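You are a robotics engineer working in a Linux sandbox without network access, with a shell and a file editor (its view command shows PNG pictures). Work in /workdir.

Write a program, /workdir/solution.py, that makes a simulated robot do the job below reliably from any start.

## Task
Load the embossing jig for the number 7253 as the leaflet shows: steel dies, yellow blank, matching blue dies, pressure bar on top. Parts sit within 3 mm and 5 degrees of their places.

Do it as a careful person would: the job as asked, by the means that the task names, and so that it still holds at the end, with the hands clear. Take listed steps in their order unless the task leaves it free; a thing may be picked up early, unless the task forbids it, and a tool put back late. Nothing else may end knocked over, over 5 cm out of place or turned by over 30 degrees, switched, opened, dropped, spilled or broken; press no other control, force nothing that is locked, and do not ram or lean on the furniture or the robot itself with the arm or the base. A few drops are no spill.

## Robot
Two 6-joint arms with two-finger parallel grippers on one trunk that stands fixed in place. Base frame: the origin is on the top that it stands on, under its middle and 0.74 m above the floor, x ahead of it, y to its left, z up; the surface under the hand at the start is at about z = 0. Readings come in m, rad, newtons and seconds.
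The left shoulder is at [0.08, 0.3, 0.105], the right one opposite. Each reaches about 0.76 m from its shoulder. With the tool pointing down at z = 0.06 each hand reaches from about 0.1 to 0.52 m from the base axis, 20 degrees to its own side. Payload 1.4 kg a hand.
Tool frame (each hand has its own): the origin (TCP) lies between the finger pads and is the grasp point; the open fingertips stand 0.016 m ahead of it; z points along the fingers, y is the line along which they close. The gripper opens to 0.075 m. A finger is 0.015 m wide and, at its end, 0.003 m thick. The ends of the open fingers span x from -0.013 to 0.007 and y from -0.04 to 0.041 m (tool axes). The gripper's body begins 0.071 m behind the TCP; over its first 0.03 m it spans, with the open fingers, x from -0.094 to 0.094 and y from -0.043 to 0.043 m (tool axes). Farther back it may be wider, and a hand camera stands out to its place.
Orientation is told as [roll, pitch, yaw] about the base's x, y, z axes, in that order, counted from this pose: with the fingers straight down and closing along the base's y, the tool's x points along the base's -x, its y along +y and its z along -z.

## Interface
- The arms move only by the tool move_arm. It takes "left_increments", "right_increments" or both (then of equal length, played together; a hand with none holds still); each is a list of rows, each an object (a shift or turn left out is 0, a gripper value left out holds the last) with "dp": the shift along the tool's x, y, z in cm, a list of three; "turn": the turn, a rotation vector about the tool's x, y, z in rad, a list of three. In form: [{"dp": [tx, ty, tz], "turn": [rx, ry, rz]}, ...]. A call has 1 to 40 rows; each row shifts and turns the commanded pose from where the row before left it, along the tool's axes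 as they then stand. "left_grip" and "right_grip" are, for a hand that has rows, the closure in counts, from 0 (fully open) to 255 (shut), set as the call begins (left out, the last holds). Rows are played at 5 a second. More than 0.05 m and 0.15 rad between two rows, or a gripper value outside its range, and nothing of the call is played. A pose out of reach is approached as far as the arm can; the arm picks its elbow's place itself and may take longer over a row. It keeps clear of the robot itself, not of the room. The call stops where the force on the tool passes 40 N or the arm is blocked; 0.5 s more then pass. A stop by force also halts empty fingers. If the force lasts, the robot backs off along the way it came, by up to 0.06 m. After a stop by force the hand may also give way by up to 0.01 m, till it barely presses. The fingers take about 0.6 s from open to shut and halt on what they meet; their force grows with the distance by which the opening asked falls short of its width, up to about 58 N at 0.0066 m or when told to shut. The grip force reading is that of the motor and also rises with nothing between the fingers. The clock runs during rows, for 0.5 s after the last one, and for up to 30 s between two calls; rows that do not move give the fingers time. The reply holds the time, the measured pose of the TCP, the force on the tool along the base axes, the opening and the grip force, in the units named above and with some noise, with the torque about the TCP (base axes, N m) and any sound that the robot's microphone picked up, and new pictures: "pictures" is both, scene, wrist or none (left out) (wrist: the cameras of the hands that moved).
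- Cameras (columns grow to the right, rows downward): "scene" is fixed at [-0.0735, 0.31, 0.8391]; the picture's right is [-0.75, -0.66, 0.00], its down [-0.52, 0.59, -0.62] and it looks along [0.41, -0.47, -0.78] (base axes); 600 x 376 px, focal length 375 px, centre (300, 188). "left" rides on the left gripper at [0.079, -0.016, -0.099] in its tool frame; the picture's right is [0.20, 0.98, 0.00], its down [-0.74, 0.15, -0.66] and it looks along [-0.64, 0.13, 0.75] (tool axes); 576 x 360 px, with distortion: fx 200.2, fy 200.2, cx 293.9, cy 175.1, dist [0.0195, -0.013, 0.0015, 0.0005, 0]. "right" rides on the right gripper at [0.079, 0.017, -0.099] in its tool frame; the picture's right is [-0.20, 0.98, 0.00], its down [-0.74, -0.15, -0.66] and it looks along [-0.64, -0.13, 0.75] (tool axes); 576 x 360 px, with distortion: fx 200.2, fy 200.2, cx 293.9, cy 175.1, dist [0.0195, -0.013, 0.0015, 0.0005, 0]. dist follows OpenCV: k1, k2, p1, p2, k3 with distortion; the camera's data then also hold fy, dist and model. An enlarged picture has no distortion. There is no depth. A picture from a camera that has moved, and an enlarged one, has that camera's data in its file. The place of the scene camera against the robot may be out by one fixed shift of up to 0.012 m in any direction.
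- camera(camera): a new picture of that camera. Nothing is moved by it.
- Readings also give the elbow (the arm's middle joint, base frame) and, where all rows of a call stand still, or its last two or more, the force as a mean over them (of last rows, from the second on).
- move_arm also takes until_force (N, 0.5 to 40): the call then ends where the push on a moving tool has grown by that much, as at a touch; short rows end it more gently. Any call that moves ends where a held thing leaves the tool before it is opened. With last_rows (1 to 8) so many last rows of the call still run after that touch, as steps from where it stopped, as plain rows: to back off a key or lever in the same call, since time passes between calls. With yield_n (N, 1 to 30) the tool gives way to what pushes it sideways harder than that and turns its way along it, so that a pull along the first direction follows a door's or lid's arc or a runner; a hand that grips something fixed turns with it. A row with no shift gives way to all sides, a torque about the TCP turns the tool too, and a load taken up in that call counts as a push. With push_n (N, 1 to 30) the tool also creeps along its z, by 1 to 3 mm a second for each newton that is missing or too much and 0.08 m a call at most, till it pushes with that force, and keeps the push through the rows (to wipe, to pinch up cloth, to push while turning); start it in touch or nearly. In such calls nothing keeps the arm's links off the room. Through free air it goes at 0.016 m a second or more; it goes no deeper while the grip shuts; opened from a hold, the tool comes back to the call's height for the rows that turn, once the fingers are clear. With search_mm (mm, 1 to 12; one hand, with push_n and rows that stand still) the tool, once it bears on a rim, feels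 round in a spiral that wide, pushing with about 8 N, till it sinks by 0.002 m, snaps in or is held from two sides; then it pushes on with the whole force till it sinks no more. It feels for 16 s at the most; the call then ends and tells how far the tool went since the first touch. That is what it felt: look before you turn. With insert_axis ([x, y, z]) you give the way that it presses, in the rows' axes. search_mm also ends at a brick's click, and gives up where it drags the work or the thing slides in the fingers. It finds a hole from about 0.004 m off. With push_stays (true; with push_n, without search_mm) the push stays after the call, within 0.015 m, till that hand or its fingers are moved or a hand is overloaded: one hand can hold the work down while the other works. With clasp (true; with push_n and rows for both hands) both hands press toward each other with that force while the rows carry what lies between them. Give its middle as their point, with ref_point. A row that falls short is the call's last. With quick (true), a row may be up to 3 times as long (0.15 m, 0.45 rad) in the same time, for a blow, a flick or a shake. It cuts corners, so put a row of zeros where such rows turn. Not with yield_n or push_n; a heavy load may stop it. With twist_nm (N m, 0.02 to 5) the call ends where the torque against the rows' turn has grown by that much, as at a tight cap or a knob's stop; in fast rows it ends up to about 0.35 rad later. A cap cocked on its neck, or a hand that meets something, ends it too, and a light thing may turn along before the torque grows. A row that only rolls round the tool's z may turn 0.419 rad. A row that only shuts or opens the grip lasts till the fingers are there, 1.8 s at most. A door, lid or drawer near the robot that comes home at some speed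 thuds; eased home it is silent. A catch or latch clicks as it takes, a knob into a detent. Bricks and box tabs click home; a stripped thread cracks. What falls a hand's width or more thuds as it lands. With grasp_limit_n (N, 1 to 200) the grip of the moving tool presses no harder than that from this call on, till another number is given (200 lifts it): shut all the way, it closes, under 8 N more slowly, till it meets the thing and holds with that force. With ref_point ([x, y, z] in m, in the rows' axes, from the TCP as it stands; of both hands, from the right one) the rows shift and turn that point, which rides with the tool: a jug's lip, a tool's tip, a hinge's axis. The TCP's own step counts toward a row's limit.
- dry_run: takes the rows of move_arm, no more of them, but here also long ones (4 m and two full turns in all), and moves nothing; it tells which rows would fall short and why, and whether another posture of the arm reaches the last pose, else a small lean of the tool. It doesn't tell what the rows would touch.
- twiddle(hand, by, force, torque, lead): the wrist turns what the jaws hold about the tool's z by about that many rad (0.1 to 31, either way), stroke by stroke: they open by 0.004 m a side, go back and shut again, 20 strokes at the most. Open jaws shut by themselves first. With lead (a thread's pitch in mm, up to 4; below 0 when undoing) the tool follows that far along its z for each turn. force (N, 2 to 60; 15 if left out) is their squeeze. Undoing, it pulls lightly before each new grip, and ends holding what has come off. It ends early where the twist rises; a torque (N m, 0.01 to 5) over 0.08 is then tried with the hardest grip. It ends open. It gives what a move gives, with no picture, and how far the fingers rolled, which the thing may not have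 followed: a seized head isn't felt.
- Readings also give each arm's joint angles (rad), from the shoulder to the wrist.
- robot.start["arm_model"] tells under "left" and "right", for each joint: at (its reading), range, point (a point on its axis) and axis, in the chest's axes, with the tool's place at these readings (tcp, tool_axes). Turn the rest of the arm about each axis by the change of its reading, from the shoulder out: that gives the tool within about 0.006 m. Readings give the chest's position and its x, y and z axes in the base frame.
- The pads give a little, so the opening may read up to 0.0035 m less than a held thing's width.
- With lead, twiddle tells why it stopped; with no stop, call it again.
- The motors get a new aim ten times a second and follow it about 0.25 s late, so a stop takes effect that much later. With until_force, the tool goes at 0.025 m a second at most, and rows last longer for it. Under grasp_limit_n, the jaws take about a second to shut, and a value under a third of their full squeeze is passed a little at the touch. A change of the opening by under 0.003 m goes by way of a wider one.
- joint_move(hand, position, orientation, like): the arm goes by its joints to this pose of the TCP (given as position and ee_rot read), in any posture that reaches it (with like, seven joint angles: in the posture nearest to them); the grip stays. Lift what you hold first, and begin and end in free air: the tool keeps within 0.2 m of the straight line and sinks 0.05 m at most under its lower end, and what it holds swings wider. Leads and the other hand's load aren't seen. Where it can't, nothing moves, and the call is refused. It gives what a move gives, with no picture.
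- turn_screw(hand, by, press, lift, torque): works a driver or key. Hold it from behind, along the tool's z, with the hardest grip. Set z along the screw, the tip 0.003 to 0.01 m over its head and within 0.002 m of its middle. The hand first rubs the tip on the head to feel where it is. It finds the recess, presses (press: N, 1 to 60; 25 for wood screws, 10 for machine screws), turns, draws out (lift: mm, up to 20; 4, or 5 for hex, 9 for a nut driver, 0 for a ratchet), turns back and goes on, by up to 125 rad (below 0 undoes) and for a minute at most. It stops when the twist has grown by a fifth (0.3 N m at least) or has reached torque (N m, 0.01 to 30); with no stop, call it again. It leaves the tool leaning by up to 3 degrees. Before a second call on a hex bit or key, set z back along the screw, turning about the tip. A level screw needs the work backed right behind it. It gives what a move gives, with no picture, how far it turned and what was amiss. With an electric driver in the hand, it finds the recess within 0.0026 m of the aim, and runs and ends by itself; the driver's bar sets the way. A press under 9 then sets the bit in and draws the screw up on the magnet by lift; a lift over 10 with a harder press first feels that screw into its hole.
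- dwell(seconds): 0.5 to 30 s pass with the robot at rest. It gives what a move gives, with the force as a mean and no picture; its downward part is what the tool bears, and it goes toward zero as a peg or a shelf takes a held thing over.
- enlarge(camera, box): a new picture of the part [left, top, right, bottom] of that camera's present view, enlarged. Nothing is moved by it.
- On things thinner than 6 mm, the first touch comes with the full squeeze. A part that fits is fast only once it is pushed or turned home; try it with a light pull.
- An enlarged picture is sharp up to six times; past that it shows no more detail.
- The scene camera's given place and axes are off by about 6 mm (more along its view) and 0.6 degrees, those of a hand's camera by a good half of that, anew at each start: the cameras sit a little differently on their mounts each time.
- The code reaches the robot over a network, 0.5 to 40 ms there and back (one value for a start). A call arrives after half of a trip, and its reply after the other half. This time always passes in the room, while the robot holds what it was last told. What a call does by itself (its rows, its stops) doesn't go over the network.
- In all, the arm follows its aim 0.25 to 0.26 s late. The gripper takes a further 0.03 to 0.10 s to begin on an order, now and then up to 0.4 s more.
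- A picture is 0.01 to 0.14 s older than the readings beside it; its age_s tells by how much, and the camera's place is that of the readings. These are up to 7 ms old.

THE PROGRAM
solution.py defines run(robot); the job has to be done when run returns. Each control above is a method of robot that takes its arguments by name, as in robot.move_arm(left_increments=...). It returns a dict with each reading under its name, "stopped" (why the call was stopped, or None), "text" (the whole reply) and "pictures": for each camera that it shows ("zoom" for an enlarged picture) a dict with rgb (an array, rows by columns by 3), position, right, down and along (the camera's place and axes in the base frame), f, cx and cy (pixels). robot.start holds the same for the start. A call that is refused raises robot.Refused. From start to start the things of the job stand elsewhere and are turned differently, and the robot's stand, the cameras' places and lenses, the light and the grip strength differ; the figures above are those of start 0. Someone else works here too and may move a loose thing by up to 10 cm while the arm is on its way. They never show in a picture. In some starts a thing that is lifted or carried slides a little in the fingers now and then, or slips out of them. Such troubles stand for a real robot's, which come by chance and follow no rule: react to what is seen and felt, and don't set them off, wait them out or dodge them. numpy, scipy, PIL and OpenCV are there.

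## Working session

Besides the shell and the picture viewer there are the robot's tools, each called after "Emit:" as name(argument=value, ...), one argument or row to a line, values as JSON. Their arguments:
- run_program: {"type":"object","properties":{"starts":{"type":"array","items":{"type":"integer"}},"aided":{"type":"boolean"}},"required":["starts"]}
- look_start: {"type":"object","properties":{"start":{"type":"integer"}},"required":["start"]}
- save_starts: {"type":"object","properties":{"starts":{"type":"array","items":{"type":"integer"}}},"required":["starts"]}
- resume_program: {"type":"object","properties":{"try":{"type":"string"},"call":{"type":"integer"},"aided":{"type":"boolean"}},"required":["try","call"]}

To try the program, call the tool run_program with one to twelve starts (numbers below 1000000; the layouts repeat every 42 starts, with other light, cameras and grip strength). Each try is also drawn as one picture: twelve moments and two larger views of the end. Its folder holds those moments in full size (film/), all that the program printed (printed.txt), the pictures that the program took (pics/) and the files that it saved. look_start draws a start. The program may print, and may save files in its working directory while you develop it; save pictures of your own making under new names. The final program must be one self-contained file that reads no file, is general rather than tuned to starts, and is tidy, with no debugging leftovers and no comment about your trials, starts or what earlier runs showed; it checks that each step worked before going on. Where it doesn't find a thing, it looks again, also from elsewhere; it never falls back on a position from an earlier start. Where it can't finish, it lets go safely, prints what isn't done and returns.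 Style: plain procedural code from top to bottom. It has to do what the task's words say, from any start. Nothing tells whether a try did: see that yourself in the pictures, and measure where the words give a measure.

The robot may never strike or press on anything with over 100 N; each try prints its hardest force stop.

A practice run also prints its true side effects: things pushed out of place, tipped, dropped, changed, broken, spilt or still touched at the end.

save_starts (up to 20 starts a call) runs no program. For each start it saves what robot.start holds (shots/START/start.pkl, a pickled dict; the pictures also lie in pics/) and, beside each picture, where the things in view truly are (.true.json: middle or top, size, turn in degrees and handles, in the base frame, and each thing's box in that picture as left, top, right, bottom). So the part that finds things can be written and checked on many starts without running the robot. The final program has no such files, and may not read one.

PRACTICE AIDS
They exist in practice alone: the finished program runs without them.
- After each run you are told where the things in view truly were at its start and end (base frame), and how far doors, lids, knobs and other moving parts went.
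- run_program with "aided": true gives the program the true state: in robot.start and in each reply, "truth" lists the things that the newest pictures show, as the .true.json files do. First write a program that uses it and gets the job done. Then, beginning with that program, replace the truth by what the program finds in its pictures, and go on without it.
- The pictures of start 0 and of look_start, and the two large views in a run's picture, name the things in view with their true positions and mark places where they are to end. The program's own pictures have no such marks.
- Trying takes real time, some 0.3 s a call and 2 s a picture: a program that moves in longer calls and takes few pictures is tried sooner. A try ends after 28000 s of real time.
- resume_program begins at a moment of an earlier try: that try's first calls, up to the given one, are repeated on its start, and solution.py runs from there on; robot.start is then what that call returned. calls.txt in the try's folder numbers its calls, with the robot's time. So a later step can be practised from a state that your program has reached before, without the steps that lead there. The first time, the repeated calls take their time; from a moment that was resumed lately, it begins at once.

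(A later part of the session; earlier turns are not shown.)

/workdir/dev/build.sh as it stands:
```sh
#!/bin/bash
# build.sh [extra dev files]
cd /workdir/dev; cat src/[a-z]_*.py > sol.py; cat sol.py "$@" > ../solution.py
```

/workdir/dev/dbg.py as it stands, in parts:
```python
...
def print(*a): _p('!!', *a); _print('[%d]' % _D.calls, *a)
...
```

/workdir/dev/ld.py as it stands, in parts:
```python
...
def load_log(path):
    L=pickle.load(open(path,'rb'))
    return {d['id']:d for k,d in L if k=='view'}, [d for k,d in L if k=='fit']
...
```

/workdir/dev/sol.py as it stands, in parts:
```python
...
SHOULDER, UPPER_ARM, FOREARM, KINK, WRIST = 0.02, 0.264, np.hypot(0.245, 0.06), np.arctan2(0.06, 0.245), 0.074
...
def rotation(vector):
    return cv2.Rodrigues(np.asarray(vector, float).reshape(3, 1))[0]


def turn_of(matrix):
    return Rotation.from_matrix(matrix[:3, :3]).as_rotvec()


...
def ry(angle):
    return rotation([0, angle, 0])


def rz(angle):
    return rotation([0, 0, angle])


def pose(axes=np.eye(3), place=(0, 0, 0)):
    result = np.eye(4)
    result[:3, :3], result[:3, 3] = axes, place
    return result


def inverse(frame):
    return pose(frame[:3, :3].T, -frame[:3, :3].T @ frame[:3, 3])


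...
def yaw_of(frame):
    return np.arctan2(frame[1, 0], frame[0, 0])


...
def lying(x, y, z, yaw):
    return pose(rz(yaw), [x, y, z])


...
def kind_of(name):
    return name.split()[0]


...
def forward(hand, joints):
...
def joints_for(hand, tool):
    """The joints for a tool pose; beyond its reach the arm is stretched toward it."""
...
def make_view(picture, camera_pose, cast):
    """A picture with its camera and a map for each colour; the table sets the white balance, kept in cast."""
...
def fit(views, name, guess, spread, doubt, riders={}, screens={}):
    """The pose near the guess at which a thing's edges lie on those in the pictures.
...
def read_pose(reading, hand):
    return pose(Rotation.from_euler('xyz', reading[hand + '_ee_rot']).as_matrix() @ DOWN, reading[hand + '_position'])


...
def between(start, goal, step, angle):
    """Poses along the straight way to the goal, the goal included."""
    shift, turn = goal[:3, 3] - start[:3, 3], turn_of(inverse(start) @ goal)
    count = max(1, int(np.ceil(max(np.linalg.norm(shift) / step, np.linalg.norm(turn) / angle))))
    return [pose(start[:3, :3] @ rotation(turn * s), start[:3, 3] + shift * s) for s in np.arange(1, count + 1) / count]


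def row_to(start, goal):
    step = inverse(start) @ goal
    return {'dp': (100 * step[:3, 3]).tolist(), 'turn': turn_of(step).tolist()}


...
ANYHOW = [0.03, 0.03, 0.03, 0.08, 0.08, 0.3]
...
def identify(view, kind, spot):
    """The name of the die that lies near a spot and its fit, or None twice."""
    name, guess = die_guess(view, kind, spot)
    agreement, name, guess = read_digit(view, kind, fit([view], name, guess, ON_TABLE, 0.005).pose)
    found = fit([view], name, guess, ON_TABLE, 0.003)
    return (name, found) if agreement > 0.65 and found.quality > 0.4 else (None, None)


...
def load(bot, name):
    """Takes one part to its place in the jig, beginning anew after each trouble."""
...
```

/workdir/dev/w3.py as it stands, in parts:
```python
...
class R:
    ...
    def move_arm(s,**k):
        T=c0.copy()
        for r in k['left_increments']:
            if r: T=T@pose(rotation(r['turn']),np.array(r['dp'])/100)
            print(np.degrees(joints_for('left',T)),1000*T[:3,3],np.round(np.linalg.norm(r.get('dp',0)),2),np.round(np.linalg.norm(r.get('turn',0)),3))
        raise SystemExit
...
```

View /workdir/dev/o1.png

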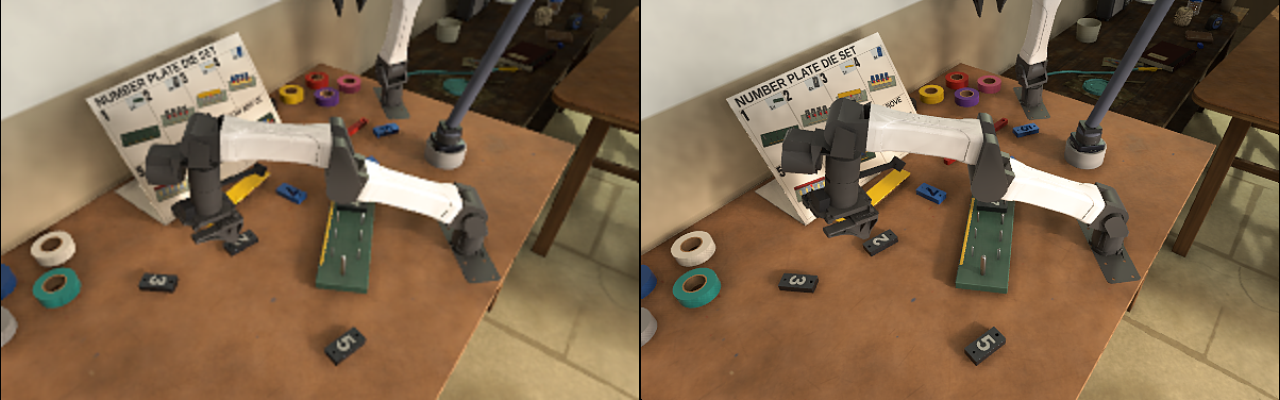

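```bash
cd /workdir/dev; cat > x1.py <<'E'
def run(robot):
    import pickle
    np.set_printoptions(precision=1,suppress=True,linewidth=170)
    print(robot.start['text'][:1200])
    for i in range(4):
        r=robot.dwell(seconds=0.5)
        print(np.degrees(r['left_joint angles']),np.degrees(joints_for('left',read_pose(r,'left'))),r['left_contact_force'],r['left_ft_torque'])
    r=robot.move_arm(left_increments=[{},{}],pictures='both'); print(r['text'][:300])
    print(np.degrees(r['left_joint angles']))
    print([(np.degrees(j['range'])) for j in robot.start.get('arm_model',{}).get('left',{}).get('joints',[])])
E
./build.sh x1.py
```

```text
(no output)
```

Emit:
resume_program(
  try="016_start10",
  call=120,
)

```text
start 10: the program ran to its end; ended at 175 s after 5 calls; force stops 0; side effects: none; picture: runs/017_start10/film.png
truly, at the start (base frame, m): embossing jig middle [0.301, 0.243, 0.036], turned 73.0 degrees; plate blank middle [0.539, 0.086, 0.019], turned -132.0 degrees; pressure bar middle [0.261, -0.113, 0.007], turned 41.0 degrees; steel die middle [0.492, 0.393, 0.008], turned 133.0 degrees; steel die middle [0.529, 0.228, 0.008], turned -59.0 degrees; steel die middle [0.356, 0.497, 0.008], turned 120.0 degrees; steel die middle [0.688, 0.311, 0.008], turned 76.0 degrees; nylon die middle [0.408, 0.088, 0.007], turned 47.0 degrees; nylon die middle [0.135, 0.09, 0.007], turned 60.0 degrees; nylon die middle [0.119, -0.14, 0.007], turned 104.0 degrees; nylon die middle [0.214, 0.006, 0.007], turned 107.0 degrees; reflective tape roll middle [0.255, -0.339, 0.013], turned 135.0 degrees; reflective tape roll middle [0.361, -0.375, 0.013], turned 135.0 degrees; reflective tape roll middle [0.449, -0.315, 0.013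], turned 135.0 degrees; reflective tape roll middle [0.269, -0.453, 0.013], turned 135.0 degrees; reflective tape roll middle [0.17, -0.41, 0.013], turned 135.0 degrees
truly, at the end (base frame, m): embossing jig middle [0.301, 0.243, 0.036], turned 73.0 degrees; plate blank middle [0.539, 0.086, 0.019], turned -132.0 degrees; pressure bar middle [0.261, -0.113, 0.007], turned 41.0 degrees; steel die middle [0.529, 0.228, 0.008], turned -59.0 degrees; steel die middle [0.356, 0.497, 0.008], turned 120.0 degrees; steel die middle [0.688, 0.311, 0.008], turned 76.0 degrees; nylon die middle [0.408, 0.088, 0.007], turned 47.0 degrees; nylon die middle [0.119, -0.14, 0.007], turned 104.0 degrees; nylon die middle [0.214, 0.006, 0.007], turned 107.0 degrees; wooden batten middle [0.539, 0.086, 0.009], turned -132.0 degrees; reflective tape roll middle [0.17, -0.41, 0.013], turned 135.0 degrees; reflective tape roll middle [0.269, -0.453, 0.013], turned 135.0 degrees; embossing leaflet middle [0.609, -0.068, 0.133], turned -136.0 degrees; reflective tape roll middle [0.255, -0.339, 0.013], turned 135.0 degrees; reflective tape roll middle [0.361, -0.375, 0.013], turned 135.0 degrees; reflective tape roll middle [0.877, 0.297, 0.013], turned 135.0 degrees
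time_s: 170.1
left_position: [0.5671, 0.2103, 0.0706]
left_ee_rot: [-0.164, -0.211, 0.55]
left_contact_force: [-6.3, 0.8, -2.3]
left_mean force: [-6.05, 0.84, -3.0]
left_ft_torque: [-0.09, -0.43, -0.02]
left_gripper_width: 0.0524
left_grip_force: 0.0
left_joint angles: [0.124, 0.981, 0.0, 0.592, 1.302, 1.571, 0.656]
left_elbow: [0.2977, 0.2719, 0.2512]
right_position: [0.1583, -0.5144, 0.2054]
right_ee_rot: [-0.023, -0.264, -1.138]
right_contact_force: [-0.7, 1.1, -0.4]
right_mean force: [0.07, 1.01, -0.52]
right_ft_torque: [0.04, -0.03, -0.02]
right_gripper_width: 0.0752
right_grip_force: 0.0
right_joint angles: [-1.126, -0.161, 0.0, 1.635, 1.403, 1.597, 0.012]
right_elbow: [0.0495, -0.2815, 0.368]
left joints allow a turn about the tool's z of: [0.349, -1.396]
chest position: [-0.0001, -0.0, 0.105]
chest axes: [[1.0, 0.0, 0.0], [0.0, 1.0, 0.0], [0.0, 0.0, 1.0]]
[ 7.1 56.2  0.  33.5 74.6 90.  37.6] [-7.1 56.1 33.8 74.4  0.1 37.6] [-4.6, -0.1, -3.0] [-0.03, -0.44, -0.02]
[ 7.1 56.2  0.  33.5 74.6 90.  37.6] [-7.1 56.2 33.6 74.5  0.1 37.6] [-5.6, 0.7, -2.9] [-0.07, -0.46, 0.01]
[ 7.  56.2  0.  33.5 74.6 90.  37.6] [-7.1 56.2 33.4 74.6  0.1 37.6] [-6.2, 0.1, -1.6] [-0.06, -0.44, -0.03]
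[ 7.  56.3  0.  33.5 74.6 90.  37.6] [-7.  56.2 33.5 74.6  0.1 37.6] [-5.3, 0.7, -3.0] [-0.04, -0.43, -0.01]
time_s: 175.0
left_position: [0.5686, 0.2103, 0.0723]
left_ee_rot: [-0.169, -0.217, 0.551]
left_contact_force: [-5.6, 0.7, -2.2]
left_mean force: [-6.02, 0.52, -2.88]
left_ft_torque: [-0.06, -0.43, -0.01]
left_gripper_width: 0.0524
left_grip_force: 0.1
left_joint angles: [0.122, 0.983, 0.0, 0.583, 1
[ 7.  56.3  0.  33.4 74.6 90.  37.6]
[]
```

```bash
cd /workdir/dev; ls ../runs/017_start10/pics | tail -4; python3 -c "
import cv2,glob
fs=sorted(glob.glob('../runs/017_start10/pics/*.png'))[-2:]
cv2.imwrite('o1.png',cv2.hconcat([cv2.resize(cv2.imread(f),(840,526)) for f in fs]))"
cat > x1.py <<'E'
def run(robot):
    np.set_printoptions(precision=1,suppress=True,linewidth=170)
    q=np.array([-6.6,57.3,32.9,84.4,0.3,38.1]); c=forward('left',np.radians(q))
    for d in [(0,0,0,-5,0,0)]*4+[(0,0,0,5,0,0)]*4+[(0,-4,0,0,0,0)]*3+[(0,0,0,0,0,20)]*2+[(0,0,0,0,0,-20)]*4:
        q=q+d; g=forward('left',np.radians(q)); ps=[c]+between(c,g,0.02,0.1); c=g
        r=robot.move_arm(left_increments=[row_to(a,b) for a,b in zip(ps,ps[1:])]+[{}])
        print(q,np.degrees(joints_for('left',read_pose(r,'left')))-q,r['left_contact_force'],r['left_ft_torque'],'short' in r['text'])
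E
./build.sh x1.py
```

```text
148_left.json
148_left.png
148_scene.json
148_scene.png
```

View /workdir/dev/o1.png

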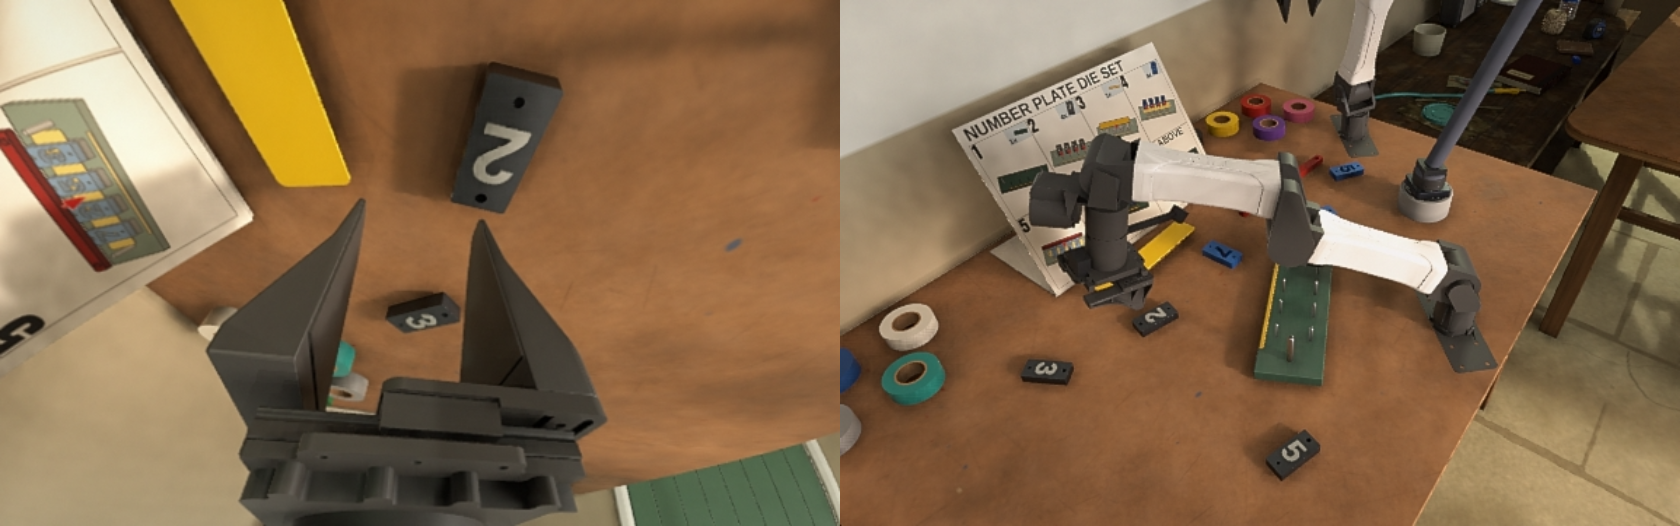

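Emit:
resume_program(
  try="016_start10",
  call=120,
)

```text
start 10: the program ran to its end; ended at 191 s after 17 calls; force stops 0; side effects: none; picture: runs/018_start10/film.png
truly, at the start (base frame, m): embossing jig middle [0.301, 0.243, 0.036], turned 73.0 degrees; plate blank middle [0.539, 0.086, 0.019], turned -132.0 degrees; pressure bar middle [0.261, -0.113, 0.007], turned 41.0 degrees; steel die middle [0.492, 0.393, 0.008], turned 133.0 degrees; steel die middle [0.529, 0.228, 0.008], turned -59.0 degrees; steel die middle [0.356, 0.497, 0.008], turned 120.0 degrees; steel die middle [0.688, 0.311, 0.008], turned 76.0 degrees; nylon die middle [0.408, 0.088, 0.007], turned 47.0 degrees; nylon die middle [0.135, 0.09, 0.007], turned 60.0 degrees; nylon die middle [0.119, -0.14, 0.007], turned 104.0 degrees; nylon die middle [0.214, 0.006, 0.007], turned 107.0 degrees; reflective tape roll middle [0.255, -0.339, 0.013], turned 135.0 degrees; reflective tape roll middle [0.361, -0.375, 0.013], turned 135.0 degrees; reflective tape roll middle [0.449, -0.315, 0.013], turned 135.0 degrees; reflective tape roll middle [0.269, -0.453, 0.013], turned 135.0 degrees; reflective tape roll middle [0.17, -0.41, 0.013], turned 135.0 degrees
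truly, at the end (base frame, m): embossing jig middle [0.301, 0.243, 0.036], turned 73.0 degrees; plate blank middle [0.539, 0.086, 0.019], turned -132.0 degrees; pressure bar middle [0.261, -0.113, 0.007], turned 41.0 degrees; steel die middle [0.277, 0.171, 0.058], turned 73.0 degrees; steel die middle [0.529, 0.228, 0.008], turned -59.0 degrees; steel die middle [0.356, 0.497, 0.008], turned 120.0 degrees; steel die middle [0.688, 0.311, 0.008], turned 76.0 degrees; nylon die middle [0.408, 0.088, 0.007], turned 47.0 degrees; nylon die middle [0.135, 0.09, 0.007], turned 60.0 degrees; nylon die middle [0.119, -0.14, 0.007], turned 104.0 degrees; nylon die middle [0.214, 0.006, 0.007], turned 107.0 degrees; wooden batten middle [0.539, 0.086, 0.009], turned -132.0 degrees; reflective tape roll middle [0.17, -0.41, 0.013], turned 135.0 degrees; reflective tape roll middle [0.269, -0.453, 0.013], turned 135.0 degrees; embossing leaflet middle [0.609, -0.068, 0.133], turned -136.0 degrees; reflective tape roll middle [0.361, -0.375, 0.013], turned 135.0 degrees
[-6.6 57.3 32.9 79.4  0.3 38.1] [-0.4 -0.1  0.8 -4.9 -0.2 -0.1] [-1.0, -0.5, -2.0] [-0.06, -0.21, 0.03] False
[-6.6 57.3 32.9 74.4  0.3 38.1] [-0.3 -0.2  1.7 -1.  -0.1 -0. ] [-0.7, -1.1, -0.4] [0.0, -0.04, 0.03] False
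[-6.6 57.3 32.9 69.4  0.3 38.1] [-0.3 -0.4  0.3  0.3 -0.  -0.1] [0.6, -0.4, 0.0] [0.03, 0.05, 0.01] False
[-6.6 57.3 32.9 64.4  0.3 38.1] [-0.3  0.1  1.  -0.6  0.1 -0.1] [4.7, -0.9, 1.0] [0.0, 0.02, -0.01] False
[-6.6 57.3 32.9 69.4  0.3 38.1] [-0.4 -0.1 -0.2 -0.2 -0.  -0.1] [1.3, -0.5, 1.1] [-0.02, 0.02, 0.03] False
[-6.6 57.3 32.9 74.4  0.3 38.1] [-0.4 -0.2  1.  -0.8  0.  -0.1] [-2.4, -0.2, -1.1] [-0.05, -0.02, -0.02] False
[-6.6 57.3 32.9 79.4  0.3 38.1] [-0.3  0.1  0.5 -4.4 -0.1  0. ] [1.1, -0.2, -0.4] [-0.02, -0.18, 0.01] False
[-6.6 57.3 32.9 84.4  0.3 38.1] [-0.4 -0.3  2.  -8.9 -0.  -0. ] [3.4, 0.4, -0.3] [-0.02, -0.29, 0.0] False
[-6.6 53.3 32.9 84.4  0.3 38.1] [-0.3 -0.1 -0.2 -9.9 -0.  -0.1] [-6.3, 1.1, -3.5] [-0.08, -0.51, 0.01] False
[-6.6 49.3 32.9 84.4  0.3 38.1] [-0.3  1.5 -1.1 -8.4  0.1 -0. ] [3.1, -0.4, 0.4] [-0.1, -0.36, 0.01] False
[-6.6 45.3 32.9 84.4  0.3 38.1] [-0.3  0.8 -0.2 -7.9  0.1 -0.1] [-1.0, -0.8, -2.1] [-0.04, -0.39, 0.01] False
[-6.6 45.3 32.9 84.4  0.3 58.1] [-0.2  1.1 -1.4 -7.6 -0.  -0.6] [2.0, -0.2, -0.3] [-0.02, -0.38, -0.03] False
[-6.6 45.3 32.9 84.4  0.3 78.1] [-0.2  0.8 -0.1 -7.4 -0.  -0.7] [2.3, -0.8, 0.9] [-0.06, -0.28, -0.02] False
[-6.6 45.3 32.9 84.4  0.3 58.1] [-0.2  0.4  0.5 -7.3 -0.   0.1] [0.6, 1.2, -1.1] [-0.06, -0.28, 0.02] False
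[-6.6 45.3 32.9 84.4  0.3 38.1] [-0.2  0.1  0.6 -7.4  0.1  0.3] [0.3, 0.2, -0.9] [-0.05, -0.3, 0.04] False
[-6.6 45.3 32.9 84.4  0.3 18.1] [-0.2  0.2  0.6 -7.2  0.   0.3] [2.0, 0.8, 0.6] [-0.05, -0.31, 0.02] False
[-6.6 45.3 32.9 84.4  0.3 -1.9] [-0.2 -0.3  1.2 -7.6 -0.   0.1] [-1.2, -0.1, -2.4] [-0.05, -0.31, 0.07] False
```

```bash
cd /workdir/dev; python3 - <<'E'
import pickle,numpy as np,glob
np.set_printoptions(precision=1,suppress=True,linewidth=190)
for s in (0,1,2,3,5,6,10,17):
    L=[d for k,d in pickle.load(open(f'../runs/016_start{s}/log.pkl','rb')) if k=='move']
    cal=[l for l in open(f'../runs/016_start{s}/dbg.txt') if 'calib' in l]
    for h,c in zip(('left','right'),cal):
        A=np.degrees([np.r_[d['cmd'],d['q']] for d in L if d['hand']==h])
        out=[]
        for lo,hi in ((20,40),(40,55),(55,70),(70,90),(90,130)):
            m=(A[:,8]>lo)&(A[:,8]<=hi)
            if m.any():
                i=np.argmax(A[m,9]); out.append('e%3.0f q%4.1f lag%4.1f'%(A[m][i,8],A[m][i,9],A[m][i,3]-A[m][i,9]))
            else: out.append(' '*18)
        print('%2d'%s,h[0],c.split('[')[2][:25].split(']')[0].ljust(26),' | '.join(out))
E
python3 - <<'E'
import pickle,numpy as np
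s=pickle.load(open('/workdir/shots/10/start.pkl','rb'))
m=s['arm_model']['left']; print(m if not isinstance(m,dict) else {k:(v if k!='joints' else [(j['range']) for j in v]) for k,v in m.items()})
E
```

```text
 0 l  0.6  0.8  0.2  0.3 -0.2                      | e 51 q75.8 lag 0.4 | e 62 q82.7 lag-0.0 | e 71 q83.4 lag-0.1 | e 97 q83.8 lag-0.5
 0 r -0.8  0.3  0.5  1.3 -1.1   e 27 q85.9 lag-2.3 | e 41 q75.7 lag-2.2 | e 63 q82.4 lag 0.6 | e 71 q84.2 lag-0.4 | e101 q83.7 lag 0.4
 1 l  0.1  0.3  0.3 -1.6 -2.                       |                    | e 58 q84.3 lag 0.2 | e 71 q82.9 lag 0.1 | e100 q83.9 lag-0.5
 1 r -0.6  0.4  0.6 -2.4  0.5                      | e 45 q85.2 lag 1.6 | e 62 q83.1 lag 0.2 | e 71 q83.0 lag 0.2 | e100 q83.8 lag-0.2
 2 l -0.8  0.5  1.2 -1.4  3.5                      | e 55 q85.2 lag 1.3 | e 63 q82.6 lag 0.7 | e 71 q83.5 lag 0.2 | e 97 q83.7 lag-0.6
 2 r -2.3 -0.6  1.3  0.4  1.1                      | e 53 q77.9 lag-0.4 | e 63 q82.7 lag 0.5 | e 71 q83.7 lag-0.3 | e 97 q83.4 lag-0.2
 3 l  0.5  0.9 -0.2  0.4  2.9                      | e 48 q79.5 lag-0.7 | e 63 q82.3 lag 0.4 | e 71 q83.5 lag 0.0 | e 97 q83.7 lag-0.2
 3 r -0.3  0.   0.4 -2.   1.2                      | e 52 q84.8 lag 0.6 | e 63 q82.5 lag-0.1 | e 71 q82.9 lag 0.2 | e100 q84.0 lag-0.5
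 5 l -0.4  0.4  0.1 -2.7  0.4   e 34 q83.9 lag 1.0 | e 41 q80.5 lag 1.6 | e 63 q82.8 lag-0.3 | e 86 q83.7 lag 0.3 | e 97 q84.3 lag-2.0
 5 r -1.4  0.4 -0.5 -1.7  1.5                      | e 49 q77.3 lag-0.5 | e 63 q82.5 lag-0.2 | e 71 q83.1 lag-0.1 | e100 q84.0 lag-0.6
 6 l -0.1 -0.   1.3 -0.9  1.                       | e 46 q84.6 lag 0.7 | e 62 q82.6 lag-0.2 | e 71 q83.2 lag-0.2 | e 97 q83.8 lag-0.6
 6 r  0.   1.1 -0.6 -1.4  1.6   e 32 q84.7 lag 1.6 | e 41 q78.1 lag-0.0 | e 59 q85.3 lag 0.1 | e 85 q83.3 lag-0.1 | e100 q83.9 lag-0.7
10 l  1.7  0.7  1.   4.  -0.6   e 35 q76.0 lag 9.6 |                    | e 62 q82.5 lag 0.2 | e 72 q83.6 lag-0.2 | e 97 q83.8 lag-0.2
10 r  1.2  0.4  0.3 -2.9  1.5                      |                    | e 62 q82.8 lag 0.1 | e 85 q82.8 lag-0.5 | e 97 q84.3 lag-0.7
17 l  0.4  0.5  0.3  0.7  2.8   e 26 q83.2 lag 1.1 | e 54 q70.6 lag 0.6 | e 63 q81.9 lag 0.3 | e 71 q83.4 lag-0.1 | e 97 q83.9 lag-0.8
17 r -0.3  1.8 -0.9  0.6 -0.6                      | e 51 q82.5 lag 0.6 | e 60 q83.3 lag 0.1 | e 85 q84.0 lag-0.6 | e 97 q83.4 lag 0.0
{'at': [0.01012, 0.43267, 0.0, 1.35699, 1.35874, 1.56277, 0.00785], 'range': [[-2.58309, 3.01942], [-1.53589, 2.05949], [0.0, 0.0], [0.03491, 3.05433], [-1.53589, 1.53589], [0.03491, 3.10669], [-2.05949, 2.05949]], 'point': [[0.06, 0.3, -0.0409], [0.08, 0.2998, 0.0], [0.08, 0.2998, 0.0], [0.1907, 0.2986, 0.2397], [0.4428, 0.2961, 0.2451], [0.4818, 0.2957, 0.1709], [0.4421, 0.2958, 0.1358]], 'axis': [[0.0, 0.0, -1.0], [0.0102, 0.9999, 0.0], [0.0, 0.0, 0.0], [0.0102, 0.9999, 0.0], [0.0102, 0.9999, 0.0], [0.9999, -0.0102, -0.0067], [0.0067, 0.008, 0.9999]], 'slides': [False, False, False, False, False, False, False], 'tcp': [0.3972, 0.2949, 0.0051], 'tool_axes': [[-1.0, 0.0023, 0.0067], [0.0023, 1.0, -0.0081], [-0.0067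, -0.008, -0.9999]]}
```

```bash
cd /workdir/dev; sed -i 's/for d in .*/for d in [(0,-10,0,0,0,0)]+[(0,-4,6,0,0,0)]*6+[(0,4,-6,0,0,0)]*7+[(0,0,0,0,10,0)]*2+[(0,0,0,0,-10,0)]*4+[(15,0,0,0,0,0)]*2:/; s/,r\[.left_contact_force.\],r\[.left_ft_torque.\]//' x1.py; ./build.sh x1.py
```

```text
(no output)
```

Emit:
resume_program(
  try="016_start10",
  call=120,
)

```text
start 10: the program ran to its end; ended at 196 s after 22 calls; force stops 0; side effects: none; picture: runs/019_start10/film.png
truly, at the start (base frame, m): embossing jig middle [0.301, 0.243, 0.036], turned 73.0 degrees; plate blank middle [0.539, 0.086, 0.019], turned -132.0 degrees; pressure bar middle [0.261, -0.113, 0.007], turned 41.0 degrees; steel die middle [0.492, 0.393, 0.008], turned 133.0 degrees; steel die middle [0.529, 0.228, 0.008], turned -59.0 degrees; steel die middle [0.356, 0.497, 0.008], turned 120.0 degrees; steel die middle [0.688, 0.311, 0.008], turned 76.0 degrees; nylon die middle [0.408, 0.088, 0.007], turned 47.0 degrees; nylon die middle [0.135, 0.09, 0.007], turned 60.0 degrees; nylon die middle [0.119, -0.14, 0.007], turned 104.0 degrees; nylon die middle [0.214, 0.006, 0.007], turned 107.0 degrees; reflective tape roll middle [0.255, -0.339, 0.013], turned 135.0 degrees; reflective tape roll middle [0.361, -0.375, 0.013], turned 135.0 degrees; reflective tape roll middle [0.449, -0.315, 0.013], turned 135.0 degrees; reflective tape roll middle [0.269, -0.453, 0.013], turned 135.0 degrees; reflective tape roll middle [0.17, -0.41, 0.013], turned 135.0 degrees
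truly, at the end (base frame, m): embossing jig middle [0.301, 0.243, 0.036], turned 73.0 degrees; plate blank middle [0.539, 0.086, 0.019], turned -132.0 degrees; pressure bar middle [0.261, -0.113, 0.007], turned 41.0 degrees; steel die middle [0.277, 0.171, 0.058], turned 73.0 degrees; steel die middle [0.356, 0.497, 0.008], turned 120.0 degrees; steel die middle [0.688, 0.311, 0.008], turned 76.0 degrees; nylon die middle [0.408, 0.088, 0.007], turned 47.0 degrees; nylon die middle [0.135, 0.09, 0.007], turned 60.0 degrees; nylon die middle [0.119, -0.14, 0.007], turned 104.0 degrees; nylon die middle [0.214, 0.006, 0.007], turned 107.0 degrees; reflective tape roll middle [0.17, -0.41, 0.013], turned 135.0 degrees; reflective tape roll middle [0.269, -0.453, 0.013], turned 135.0 degrees; reflective tape roll middle [0.255, -0.339, 0.013], turned 135.0 degrees; reflective tape roll middle [0.361, -0.375, 0.013], turned 135.0 degrees; reflective tape roll middle [0.877, 0.297, 0.013], turned 135.0 degrees; wooden batten middle [0.539, 0.086, 0.009], turned -132.0 degrees
[-6.6 47.3 32.9 84.4  0.3 38.1] [-0.4  0.4  1.  -7.4 -0.  -0.1] False
[-6.6 43.3 38.9 84.4  0.3 38.1] [-0.5  0.3 -0.5 -5.2  0.1 -0. ] False
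[-6.6 39.3 44.9 84.4  0.3 38.1] [-0.5  0.9 -0.8 -3.7 -0.  -0.1] False
[-6.6 35.3 50.9 84.4  0.3 38.1] [-0.5  0.1  0.8 -2.8 -0.   0. ] False
[-6.6 31.3 56.9 84.4  0.3 38.1] [-0.4  1.1 -0.9 -1.9 -0.1 -0.1] False
[-6.6 27.3 62.9 84.4  0.3 38.1] [-0.3  0.8 -0.3 -1.3 -0.2 -0.1] False
[-6.6 23.3 68.9 84.4  0.3 38.1] [-0.3  0.9 -0.5 -0.7 -0.2 -0.1] False
[-6.6 27.3 62.9 84.4  0.3 38.1] [-0.3 -1.   1.4 -1.2  0.  -0.1] False
[-6.6 31.3 56.9 84.4  0.3 38.1] [-0.2 -1.   1.2 -1.9 -0.  -0.1] False
[-6.6 35.3 50.9 84.4  0.3 38.1] [-0.3 -0.7  0.7 -3.   0.  -0.1] False
[-6.6 39.3 44.9 84.4  0.3 38.1] [-0.2 -0.8  0.8 -3.9  0.1 -0.1] False
[-6.6 43.3 38.9 84.4  0.3 38.1] [-0.2 -0.9  1.  -5.6  0.1 -0.1] False
[-6.6 47.3 32.9 84.4  0.3 38.1] [-0.2 -1.1  2.1 -7.7  0.1 -0.1] False
[-6.6 51.3 26.9 84.4  0.3 38.1] [ -0.2  -1.6   0.8 -12.1   0.   -0.1] False
[-6.6 51.3 26.9 84.4 10.3 38.1] [ -0.2  -0.1   4.3 -13.7  -0.2  -0.1] False
[-6.6 51.3 26.9 84.4 20.3 38.1] [ -0.3  -0.    1.  -10.6  -0.2  -0. ] False
[-6.6 51.3 26.9 84.4 10.3 38.1] [ -0.3  -0.9   1.9 -11.    0.6  -0. ] False
[-6.6 51.3 26.9 84.4  0.3 38.1] [ -0.2   0.3   3.3 -12.8   0.4  -0.1] False
[-6.6 51.3 26.9 84.4 -9.7 38.1] [ -0.2  -0.3   3.9 -13.8   0.6  -0.1] False
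[ -6.6  51.3  26.9  84.4 -19.7  38.1] [ -0.1   0.8   3.1 -12.7   0.4  -0.1] False
[  8.4  51.3  26.9  84.4 -19.7  38.1] [ -0.4  -1.    1.5 -12.1   0.2  -0.5] False
[ 23.4  51.3  26.9  84.4 -19.7  38.1] [ -0.5   0.1   1.1 -14.    0.4  -0.4] False
```

```bash
cd /workdir/dev; cat > k1.py <<'E'
from ld import *
import sys
def data(run,s):
    V,F=load_log(f'../runs/{run}_start{s}/log.pkl')
    d,_=pickle.load(open(f'../runs/{run}_start{s}/state_end.pkl','rb'))
    out={'left':[], 'right':[]}; seen=set()
    for f in sorted(F,key=lambda f:-f['quality']):
        i=f['views'][0]; v=V[i]
        if f['quality']<0.75 or v['camera']=='scene' or (i,f['name']) in seen or f['by'] in('see_held','check_seat') or f['error'] is None or not v['truth']: continue
        kn={'steel':'steel die','blue':'nylon die','jig':'embossing jig'}.get(kind_of(f['name']))
        c=[t for t in v['truth'] if t['name']==kn]
        if not c: continue
        t=min(c,key=lambda t:np.linalg.norm(np.array(t['centre'])[:2]-f['pose'][:2,3]))
        if np.linalg.norm(np.array(t['centre'])[:2]-f['pose'][:2,3])>0.04 or t['tilt'] or t['foot_top_z'][0]>0.001: continue
        seen.add((i,f['name']))
        yaw=np.radians(t['yaw']); yaw+=np.pi*round((yaw_of(f['pose'])-yaw)/np.pi)
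        true=lying(*t['centre'][:2],0.005 if f['name']=='jig' else 0,yaw)
        h=v['camera']; mount=d['arms'][h].mount
        in_tool=mount@inverse(f['poses'][0])@f['pose']
        out[h].append(dict(id=i,name=f['name'],q=v['q'],in_tool=in_tool,true=true,err=f['error'],by=f['by']))
    return {h:sorted(o,key=lambda e:e['id']) for h,o in out.items()}
if __name__=='__main__':
    for s,h in ((10,'left'),(10,'right'),(2,'left')):
        last=None
        for e in data('016',s)[h]:
            if e['name']!='jig' and e['by']!='sight': continue
            if last is not None and abs(e['q']-last).max()<0.2: continue
            last=e['q']
            R=forward(h,e['q']); T=e['true']@inverse(e['in_tool'])
            print(s,h[0],e['id'],e['name'][:5],np.degrees(e['q']).round(),'d',1000*(T-R)[:3,3],'rot base',np.degrees(turn_of(T@inverse(R))),'tool',np.degrees(turn_of(inverse(R)@T)))
E
python3 k1.py
```

```text
10 l 21 jig [ 17. -27.  97.  84. -33.  90.] d [ 11.2  -4.9 -12.1] rot base [-0.8  5.6 -0.5] tool [-5.1 -0.6 -2.4]
10 l 24 jig [  6.   9.  62.  83. -21.  91.] d [  8.9  -5.4 -12.2] rot base [ 0.9  5.9 -0.7] tool [-5.9 -1.  -0.8]
10 l 28 jig [-34.  -0.  72.  84.  20. -90.] d [ 10.8  12.1 -17. ] rot base [ 2.6  5.6 -1. ] tool [ 5.6 -1.4  2.6]
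10 l 31 jig [-52. -26.  97.  83.  34. -90.] d [ 12.3  11.8 -14.9] rot base [ 4.5  4.1 -1.3] tool [ 4.5 -1.   4.2]
10 l 86 steel [15. 44. 62. 68.  1. 28.] d [-0.5 -4.3 -5.1] rot base [-1.9  5.3 -0.2] tool [-2.2  5.2  0.2]
10 l 98 jig [-31.   3. 111.  62.   0.  15.] d [ 2.4 14.7 -5.6] rot base [ 3.4  4.7 -0.6] tool [-1.9  5.5  0.7]
10 r 35 jig [ 23. -25.  85.  83.  48. -90.] d [-0.7  1.8  1.3] rot base [ 2.1 -2.1 -0.7] tool [-2.8  0.5 -1.2]
10 r 38 jig [ 40.   9.  62.  83.  35. -90.] d [-0.4  3.8  2.1] rot base [ 2.4 -1.4 -0.8] tool [-2.8  0.5 -0.6]
10 r 45 jig [ 57. -26.  85.  83. -20.  91.] d [-4.3  7.6  2. ] rot base [ 2.2 -0.1 -0.4] tool [ 1.5 -0.6  1.6]
2 l 25 jig [-25. -17.  97.  83. -36.  90.] d [ -2.1   1.1 -13.2] rot base [ 3.  -3.5 -2.4] tool [-0.5 -3.3  4. ]
2 l 28 jig [-34. -26.  86.  83. -20.  90.] d [  0.3   1.9 -12.3] rot base [ 3.4 -3.6 -1.5] tool [-0.4 -2.9  4.2]
2 l 31 jig [-35.   8.  63.  83. -19.  91.] d [ -4.6  -2.9 -12.6] rot base [ 3.8 -3.8 -2.2] tool [-0.5 -3.8  4.4]
2 l 35 jig [-57.   0.  71.  83.  20. -90.] d [-0.5 -4.6 -0. ] rot base [ 4.  -3.  -2.5] tool [0.2 3.1 4.6]
2 l 38 jig [-57. -25.  85.  83.  19. -91.] d [-2.2 -3.6 -2. ] rot base [ 3.9 -3.8 -1.9] tool [-0.4  3.1  4.8]
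2 l 96 steel [-50.  10. 113.  58.  -3.  76.] d [  3.3   4.8 -10.8] rot base [ 2.3 -3.6 -4.2] tool [-0.7 -4.1  4.2]
2 l 106 jig [-37.  33.  68.  78.  -3.  41.] d [ 0.9  1.1 -7. ] rot base [ 3.3 -2.7 -4.1] tool [-3.2 -2.8  4.1]
2 l 125 jig [-37.  32.  82.  66.  -4.  41.] d [ 1.5  2.2 -7.1] rot base [ 3.3 -2.8 -4. ] tool [-3.2 -2.8  4.1]
2 l 141 steel [ -2.   3. 120.  56.  -4.  29.] d [-1.3  2.7 -5.2] rot base [ 3.4 -0.5 -3.8] tool [-2.9 -1.8  3.8]
2 l 172 steel [ -2.  -7. 129.  53.   6.  68.] d [-2.5  1.9 -5.1] rot base [ 3.4  0.  -3.8] tool [-1. -3.  4.]
2 l 182 jig [-44.  32.  70.  71.   3.  48.] d [ 2.3  2.9 -7.6] rot base [ 3.8 -3.1 -3.4] tool [-3.1 -3.1  4. ]
2 l 235 steel [-17.  11. 112.  57.  -4.  49.] d [ 0.5  3.6 -6.1] rot base [ 3.5 -1.4 -3.9] tool [-2.4 -2.9  4. ]
2 l 312 steel [-10. -29. 150.  58. -24.  93.] d [ -1.9   1.5 -12.1] rot base [ 3.5 -1.7 -3. ] tool [-0.  -3.8  3.2]
2 l 323 jig [ -64.   39.   66.   68.   13. -113.] d [ 0.4 -4.6 -6.1] rot base [ 3.7 -2.7 -3.7] tool [2.4 2.8 4.6]
2 l 335 jig [ -64.   37.   78.   54.   14. -113.] d [ 2.5 -2.8 -5.9] rot base [ 3.8 -2.8 -3.4] tool [2.4 2.8 4.5]
2 l 363 jig [-44.  27.  75.  70. -12. -41.] d [ 4.4  1.  -5.4] rot base [ 2.3 -3.1 -3.1] tool [-2.5  2.3  3.7]
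```

```bash
cd /workdir/dev; cat > k2.py <<'E'
from k1 import *
import os
from scipy.optimize import least_squares
if not os.path.exists('k.pkl'):
    D={}
    for s in (0,1,2,3,5,6,10,17):
        for h,es in data('016',s).items():
            keep=[]
            for e in es:
                if all(abs(e['q']-k['q']).max()>0.12 or k['name']!=e['name'] for k in keep): keep.append(e)
            D[s,h]=keep
    pickle.dump(D,open('k.pkl','wb'))
D=pickle.load(open('k.pkl','rb'))
def je(p,q):
    fa=FOREARM*np.sin(q[1]+q[2]-KINK)
    return p[:6]+[0,p[6]*(2*UPPER_ARM*np.sin(q[1])+fa),p[7]*fa,0,0,0]
SD=[0.035]*6+[0.015]*2
def A(p,h,q): return forward(h,q+je(p,q))
def B(p,h,q):
    T=A(p,h,q); R=forward(h,q); T[:3,3]=R[:3,3]+p[8]*(T-R)[:3,3]; return T
def C(p,h,q): return A(p,h,q)@pose(place=p[8:11])
def Dm(p,h,q):
    T=A(p,h,q); T[:3,3]=A(p[8:16],h,q)[:3,3]; return T
def E_(p,h,q):
    T=A(p,h,q); T[:3,3]+=p[8:11]; return T
def F_(p,h,q):
    T=A(p,h,q); T[:3,3]+=rz(q[0])@p[8:11]; return T
def G(p,h,q):
    T=A(p,h,q); T[:3,3]+=rz(q[0])@ry(q[1]+q[2]+q[3]-np.pi)@p[8:11]; return T
M={'A':(A,SD),'B':(B,SD+[1]),'C':(C,SD+[0.02]*3),'D':(Dm,SD*2),'E':(E_,SD+[0.02]*3),'F':(F_,SD+[0.02]*3),'G':(G,SD+[0.02]*3)}
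def res(f,p,h,es):
    r=[]
    for e in es:
        T=f(p,h,e['q'])@e['in_tool']; d=np.r_[(T-e['true'])[:3,3],turn_of(T@inverse(e['true']))]
        N=4*e['err']+np.diag(np.square([0.0012]*3+[0.004,0.004,0.007]))
        r.append((np.linalg.solve(np.linalg.cholesky(N),d),d))
    return np.array(r)
def solve(f,sd,h,es):
    o=least_squares(lambda x:np.r_[res(f,x*sd,h,es)[:,0].ravel(),x],np.zeros(len(sd)),loss='soft_l1',f_scale=2)
    return o.x*sd,res(f,o.x*sd,h,es)
if __name__=='__main__':
  for (s,h),es in D.items():
    if len(es)<6: continue
    out=[]
    for n,(f,sd) in M.items():
        p,r=solve(f,np.array(sd),h,es)
        out.append('%s %.1f/%.2f'%(n,1000*np.sqrt((r[:,1,:3]**2).sum(1).mean()),np.degrees(np.sqrt((r[:,1,3:5]**2).sum(1).mean())))+('(%.2f)'%p[8] if n=='B' else ''))
    print(s,h[0],len(es),*out)
E
python3 k2.py
```

```text
0 l 17 A 4.7/0.82 B 4.7/0.83(0.97) C 4.2/0.74 D 4.7/0.77 E 2.6/0.81 F 4.2/0.73 G 4.1/0.77
0 r 11 A 6.2/0.79 B 6.2/0.79(0.80) C 4.4/0.63 D 5.9/0.82 E 2.2/0.73 F 6.1/0.69 G 5.9/0.72
1 l 23 A 4.8/0.70 B 4.5/0.69(1.28) C 4.4/0.74 D 4.2/0.67 E 3.2/0.74 F 4.5/0.68 G 4.6/0.65
1 r 27 A 3.5/0.82 B 3.5/0.82(1.27) C 3.0/0.83 D 3.2/0.74 E 2.7/0.79 F 3.3/0.74 G 3.5/0.76
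2 l 29 A 5.3/1.20 B 5.4/1.12(0.50) C 4.6/1.04 D 5.2/1.05 E 3.1/1.13 F 4.9/1.01 G 4.8/1.06
2 r 28 A 4.5/0.78 B 4.5/0.78(0.95) C 3.4/0.75 D 4.3/0.77 E 2.2/0.76 F 4.3/0.75 G 4.3/0.76
3 l 23 A 4.2/0.71 B 4.2/0.64(0.56) C 3.3/0.62 D 4.0/0.61 E 2.1/0.62 F 3.7/0.61 G 3.7/0.62
3 r 24 A 3.9/0.61 B 3.7/0.63(1.17) C 3.4/0.62 D 3.8/0.60 E 2.0/0.59 F 3.5/0.61 G 4.0/0.61
5 l 24 A 4.4/0.73 B 4.2/0.74(0.66) C 3.1/0.86 D 3.7/0.70 E 2.2/0.76 F 3.9/0.71 G 4.0/0.70
5 r 15 A 4.2/0.99 B 4.1/0.98(1.18) C 4.0/1.01 D 3.7/0.88 E 2.2/0.94 F 3.9/0.93 G 4.3/0.93
6 l 16 A 3.4/0.86 B 3.4/0.86(0.92) C 3.1/0.83 D 3.5/0.77 E 2.5/0.84 F 3.4/0.80 G 3.1/0.76
6 r 34 A 3.9/0.82 B 3.9/0.82(1.00) C 3.5/0.81 D 3.6/0.80 E 2.0/0.76 F 3.7/0.79 G 3.9/0.79
10 l 17 A 16.0/1.35 B 15.8/1.41(0.42) C 11.8/1.17 D 15.8/0.89 E 3.3/0.76 F 15.4/0.84 G 15.3/0.84
17 l 30 A 3.6/0.65 B 3.7/0.65(0.94) C 3.0/0.63 D 3.2/0.56 E 2.0/0.58 F 2.9/0.59 G 2.9/0.58
```

```bash
cd /workdir/dev; cat > k3.py <<'E'
from k2 import *
def H(p,h,q):
    R=forward(h,q); R[:3,3]+=p[8:11]; return A(p,h,joints_for(h,R))
def E2(p,h,q):
    T=E_(p,h,q); T[:3,:3]=T[:3,:3]@rotation(p[11:14]); return T@pose(place=p[14:17])
def H2(p,h,q):
    T=H(p,h,q); T[:3,:3]=T[:3,:3]@rotation(p[11:14]); return T@pose(place=p[14:17])
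for (s,h),es in D.items():
    if len(es)<6: continue
    st=pickle.load(open(f'../shots/{s}/start.pkl','rb')); q0=joints_for(h,read_pose(st,h))
    out=[]
    for n,f,sd in (('E',E_,SD+[0.02]*3),('H',H,SD+[0.02]*3),('E2',E2,SD+[0.02]*3+[0.006]*3+[0.001]*3),('H2',H2,SD+[0.02]*3+[0.006]*3+[0.001]*3)):
        p,r=solve(f,np.array(sd),h,es)
        out.append('%s %.1f/%.2f'%(n,1000*np.sqrt((r[:,1,:3]**2).sum(1).mean()),np.degrees(np.sqrt((r[:,1,3:5]**2).sum(1).mean()))))
        if n=='E2': P=p
    print(s,h[0],*out,np.degrees(P[:8]),'c',1000*P[8:11],'at q0',1000*(A(P,h,q0)-forward(h,q0))[:3,3])
E
python3 k3.py
```

```text
0 l E 2.6/0.81 H 2.7/0.84 E2 2.1/0.89 H2 2.2/0.92 [-0.   0.   0.9  0.7 -0.6 -0.8  0.7 -0.2] c [8.6 0.7 0.6] at q0 [-6.1 -1.1 -4.4]
0 r E 2.2/0.73 H 2.1/0.72 E2 1.6/0.63 H2 1.6/0.65 [ 0.5 -0.4  0.7  1.7 -1.5  1.1  1.   0. ] c [ 9.6  1.8 -1. ] at q0 [-7.3  5.8 -0.5]
1 l E 3.2/0.74 H 3.2/0.75 E2 2.9/0.77 H2 2.9/0.77 [ 0.3 -0.2  0.3 -0.9 -1.9  2.5  1.  -0.4] c [-1.2  4.6  0.6] at q0 [ 3.  -5.3 -2.9]
1 r E 2.7/0.79 H 2.7/0.79 E2 2.2/0.68 H2 2.2/0.68 [ 0.1 -0.7  0.5 -1.2  0.3  0.9  1.1 -0.3] c [-2.5 -0.1 -2.9] at q0 [ 3.1  1.  -1.6]
2 l E 3.1/1.13 H 3.1/1.13 E2 2.8/1.12 H2 2.8/1.13 [-1.2 -0.6  0.8  0.5  3.2 -2.7  1.2 -0.3] c [ 6.2 -4.5 -2.5] at q0 [-4.5  4.2 -1.6]
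2 r E 2.2/0.76 H 2.3/0.76 E2 1.7/0.57 H2 1.7/0.57 [ 0.2 -0.9  0.6  1.   0.3 -0.4  0.9 -0.1] c [ 6.5 -1.2 -4. ] at q0 [-6.8  2.   1.3]
3 l E 2.1/0.62 H 2.1/0.62 E2 1.6/0.62 H2 1.6/0.62 [-0.9  0.1 -0.3  1.3  3.   0.6  0.8 -0.2] c [ 5.7 -2.8 -3.1] at q0 [-4.   2.7 -0.2]
3 r E 2.0/0.59 H 2.1/0.58 E2 2.0/0.59 H2 2.0/0.59 [-0.1 -0.7  0.5 -1.8  0.9 -1.1  0.7 -0.1] c [-4.8 -2.5 -2.2] at q0 [ 5.6  3.  -0.9]
5 l E 2.2/0.76 H 2.2/0.78 E2 1.9/0.80 H2 2.0/0.82 [-0.2 -0.2  0.3 -1.9  0.2  0.2  0.9 -0.1] c [-5.6 -0.   1.5] at q0 [ 6.9 -0.7 -3.7]
5 r E 2.2/0.94 H 2.2/0.94 E2 2.0/0.90 H2 2.0/0.91 [-0.1 -0.5 -0.1 -1.7  1.2  4.6  1.   0.1] c [-6.6  0.9 -2.7] at q0 [ 7.4 -0.8 -1.1]
6 l E 2.5/0.84 H 2.5/0.86 E2 2.3/0.82 H2 2.4/0.83 [-0.5  0.3  0.1  0.4  0.9 -0.2  0.6 -0.1] c [ 4.5 -0.2 -1.3] at q0 [-2.1 -0.  -3.4]
6 r E 2.0/0.76 H 2.0/0.76 E2 1.8/0.73 H2 1.8/0.73 [-0.1 -0.3 -0.  -1.1  1.4 -0.1  1.2 -0.5] c [-3.7 -2.6 -2.2] at q0 [ 5.1  3.6 -1.8]
10 l E 3.3/0.76 H 4.0/0.95 E2 2.7/0.71 H2 3.8/0.93 [ 0.5 -0.5  1.8  4.3 -0.8 -1.   0.7  0.1] c [25.6  1.5 -0.8] at q0 [-25.5   1.5  -1. ]
17 l E 2.0/0.58 H 1.9/0.57 E2 1.5/0.50 H2 1.6/0.50 [-0.6 -0.2  0.3  1.3  2.8  0.6  0.4 -0. ] c [ 6.4 -3.7 -1.9] at q0 [-7.8 -2.8  1.9]
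```

```bash
cd /workdir/dev; cat > k4.py <<'E'
from k2 import *
p=np.r_[np.radians([0.5,-0.5,1.8,4.3,-0.8,-1.,0.7,0.1]),0.0256,0.0015,-0.0008]
for q in ([-7,56.2,33.5,74.6,0.1,37.6],[-7,47.7,33.9,77,0,38],[-7,40.2,44.1,80.7,0,38],[-7,32.4,56,82.5,0,38],[-7,24.2,68.4,83.7,0,38],[-7,49.7,27.7,72.3,0,38],[-7,57.1,34.6,73.4,0,38],[-7,56.9,33.2,69.7,0,38]):
    print(q,np.degrees(joints_for('left',E_(p,'left',np.radians(q)))))
E
python3 k4.py
```

```text
[-7, 56.2, 33.5, 74.6, 0.1, 37.6] [-6.  67.9 13.8 88.8 -0.8 36.1]
[-7, 47.7, 33.9, 77, 0, 38] [-6.  59.9 13.8 91.  -0.9 36.5]
[-7, 40.2, 44.1, 80.7, 0, 38] [-6.  57.5 13.8 99.8 -0.9 36.5]
[-7, 32.4, 56, 82.5, 0, 38] [-5.9 40.9 43.7 92.3 -0.8 36.4]
[-7, 24.2, 68.4, 83.7, 0, 38] [-5.9 30.9 60.2 91.2 -0.8 36.4]
[-7, 49.7, 27.7, 72.3, 0, 38] [-6.  58.9 13.8 83.1 -1.  36.5]
[-7, 57.1, 34.6, 73.4, 0, 38] [-6.  69.3 13.8 88.2 -0.9 36.5]
[-7, 56.9, 33.2, 69.7, 0, 38] [-6.  68.4 13.8 83.7 -0.9 36.5]
```

```bash
cd /workdir/dev; cat > k5.py <<'E'
from k2 import *
import json
j=json.load(open('../runs/017_start10/pics/148_left.json')); print({k:j[k] for k in j if k in('position','f','fx','fy','cx','cy','dist')})
rgb=cv2.imread('../runs/017_start10/pics/148_left.png')[...,::-1]
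K=np.array([[j['f'],0,j['cx']],[0,j.get('fy',j['f']),j['cy']],[0,0,1]]); K2=np.array([[j['f'],0,j['cx']],[0,j['f'],j['cy']],[0,0,1]])
rgb=cv2.undistort(np.ascontiguousarray(rgb),K,np.array(j['dist']),None,K2)
d,_=pickle.load(open('../runs/016_start10/state_end.pkl','rb')); mount=d['arms']['left'].mount
q=np.radians([-7,56.3,33.4,74.6,0.1,37.6]); p=np.r_[np.radians([0.5,-0.5,1.8,4.3,-0.8,-1.,0.7,0.1]),0.0256,0.0015,-0.0008]
T=E_(p,'left',q); v=make_view(dict(j,rgb=rgb),T@mount,np.zeros(2))
n,f=identify(v,'steel',np.array([0.529,0.228,0]))
f=fit([v],n,f.pose,ANYHOW,0.003); print(n,f.quality,fmt(f.pose))
true=lying(0.529,0.228,0,np.radians(-59))@inverse(f.pose)@T
R=forward('left',q)
print('read',1000*R[:3,3],'E',1000*T[:3,3],'true',1000*true[:3,3],np.degrees(turn_of(true@inverse(R))),np.degrees(joints_for('left',true)))
E
python3 k5.py
```

```text
{'position': [0.485, 0.1578, 0.1534], 'f': 200.2, 'cx': 293.9, 'cy': 175.1, 'fy': 200.2, 'dist': [0.0195, -0.013, 0.0015, 0.0005, 0]}
steel 2 0.9390243902439024 [536.9 231.2   2.8] r[-0.2  1.9] y-59.0
read [568.7 210.8  71.9] E [570.5 217.8  61.8] true [560.6 214.4  60.1] [ 0.4  4.2 -0.6] [-6.7 61.5 25.9 81.2 -0.2 36.7]
```

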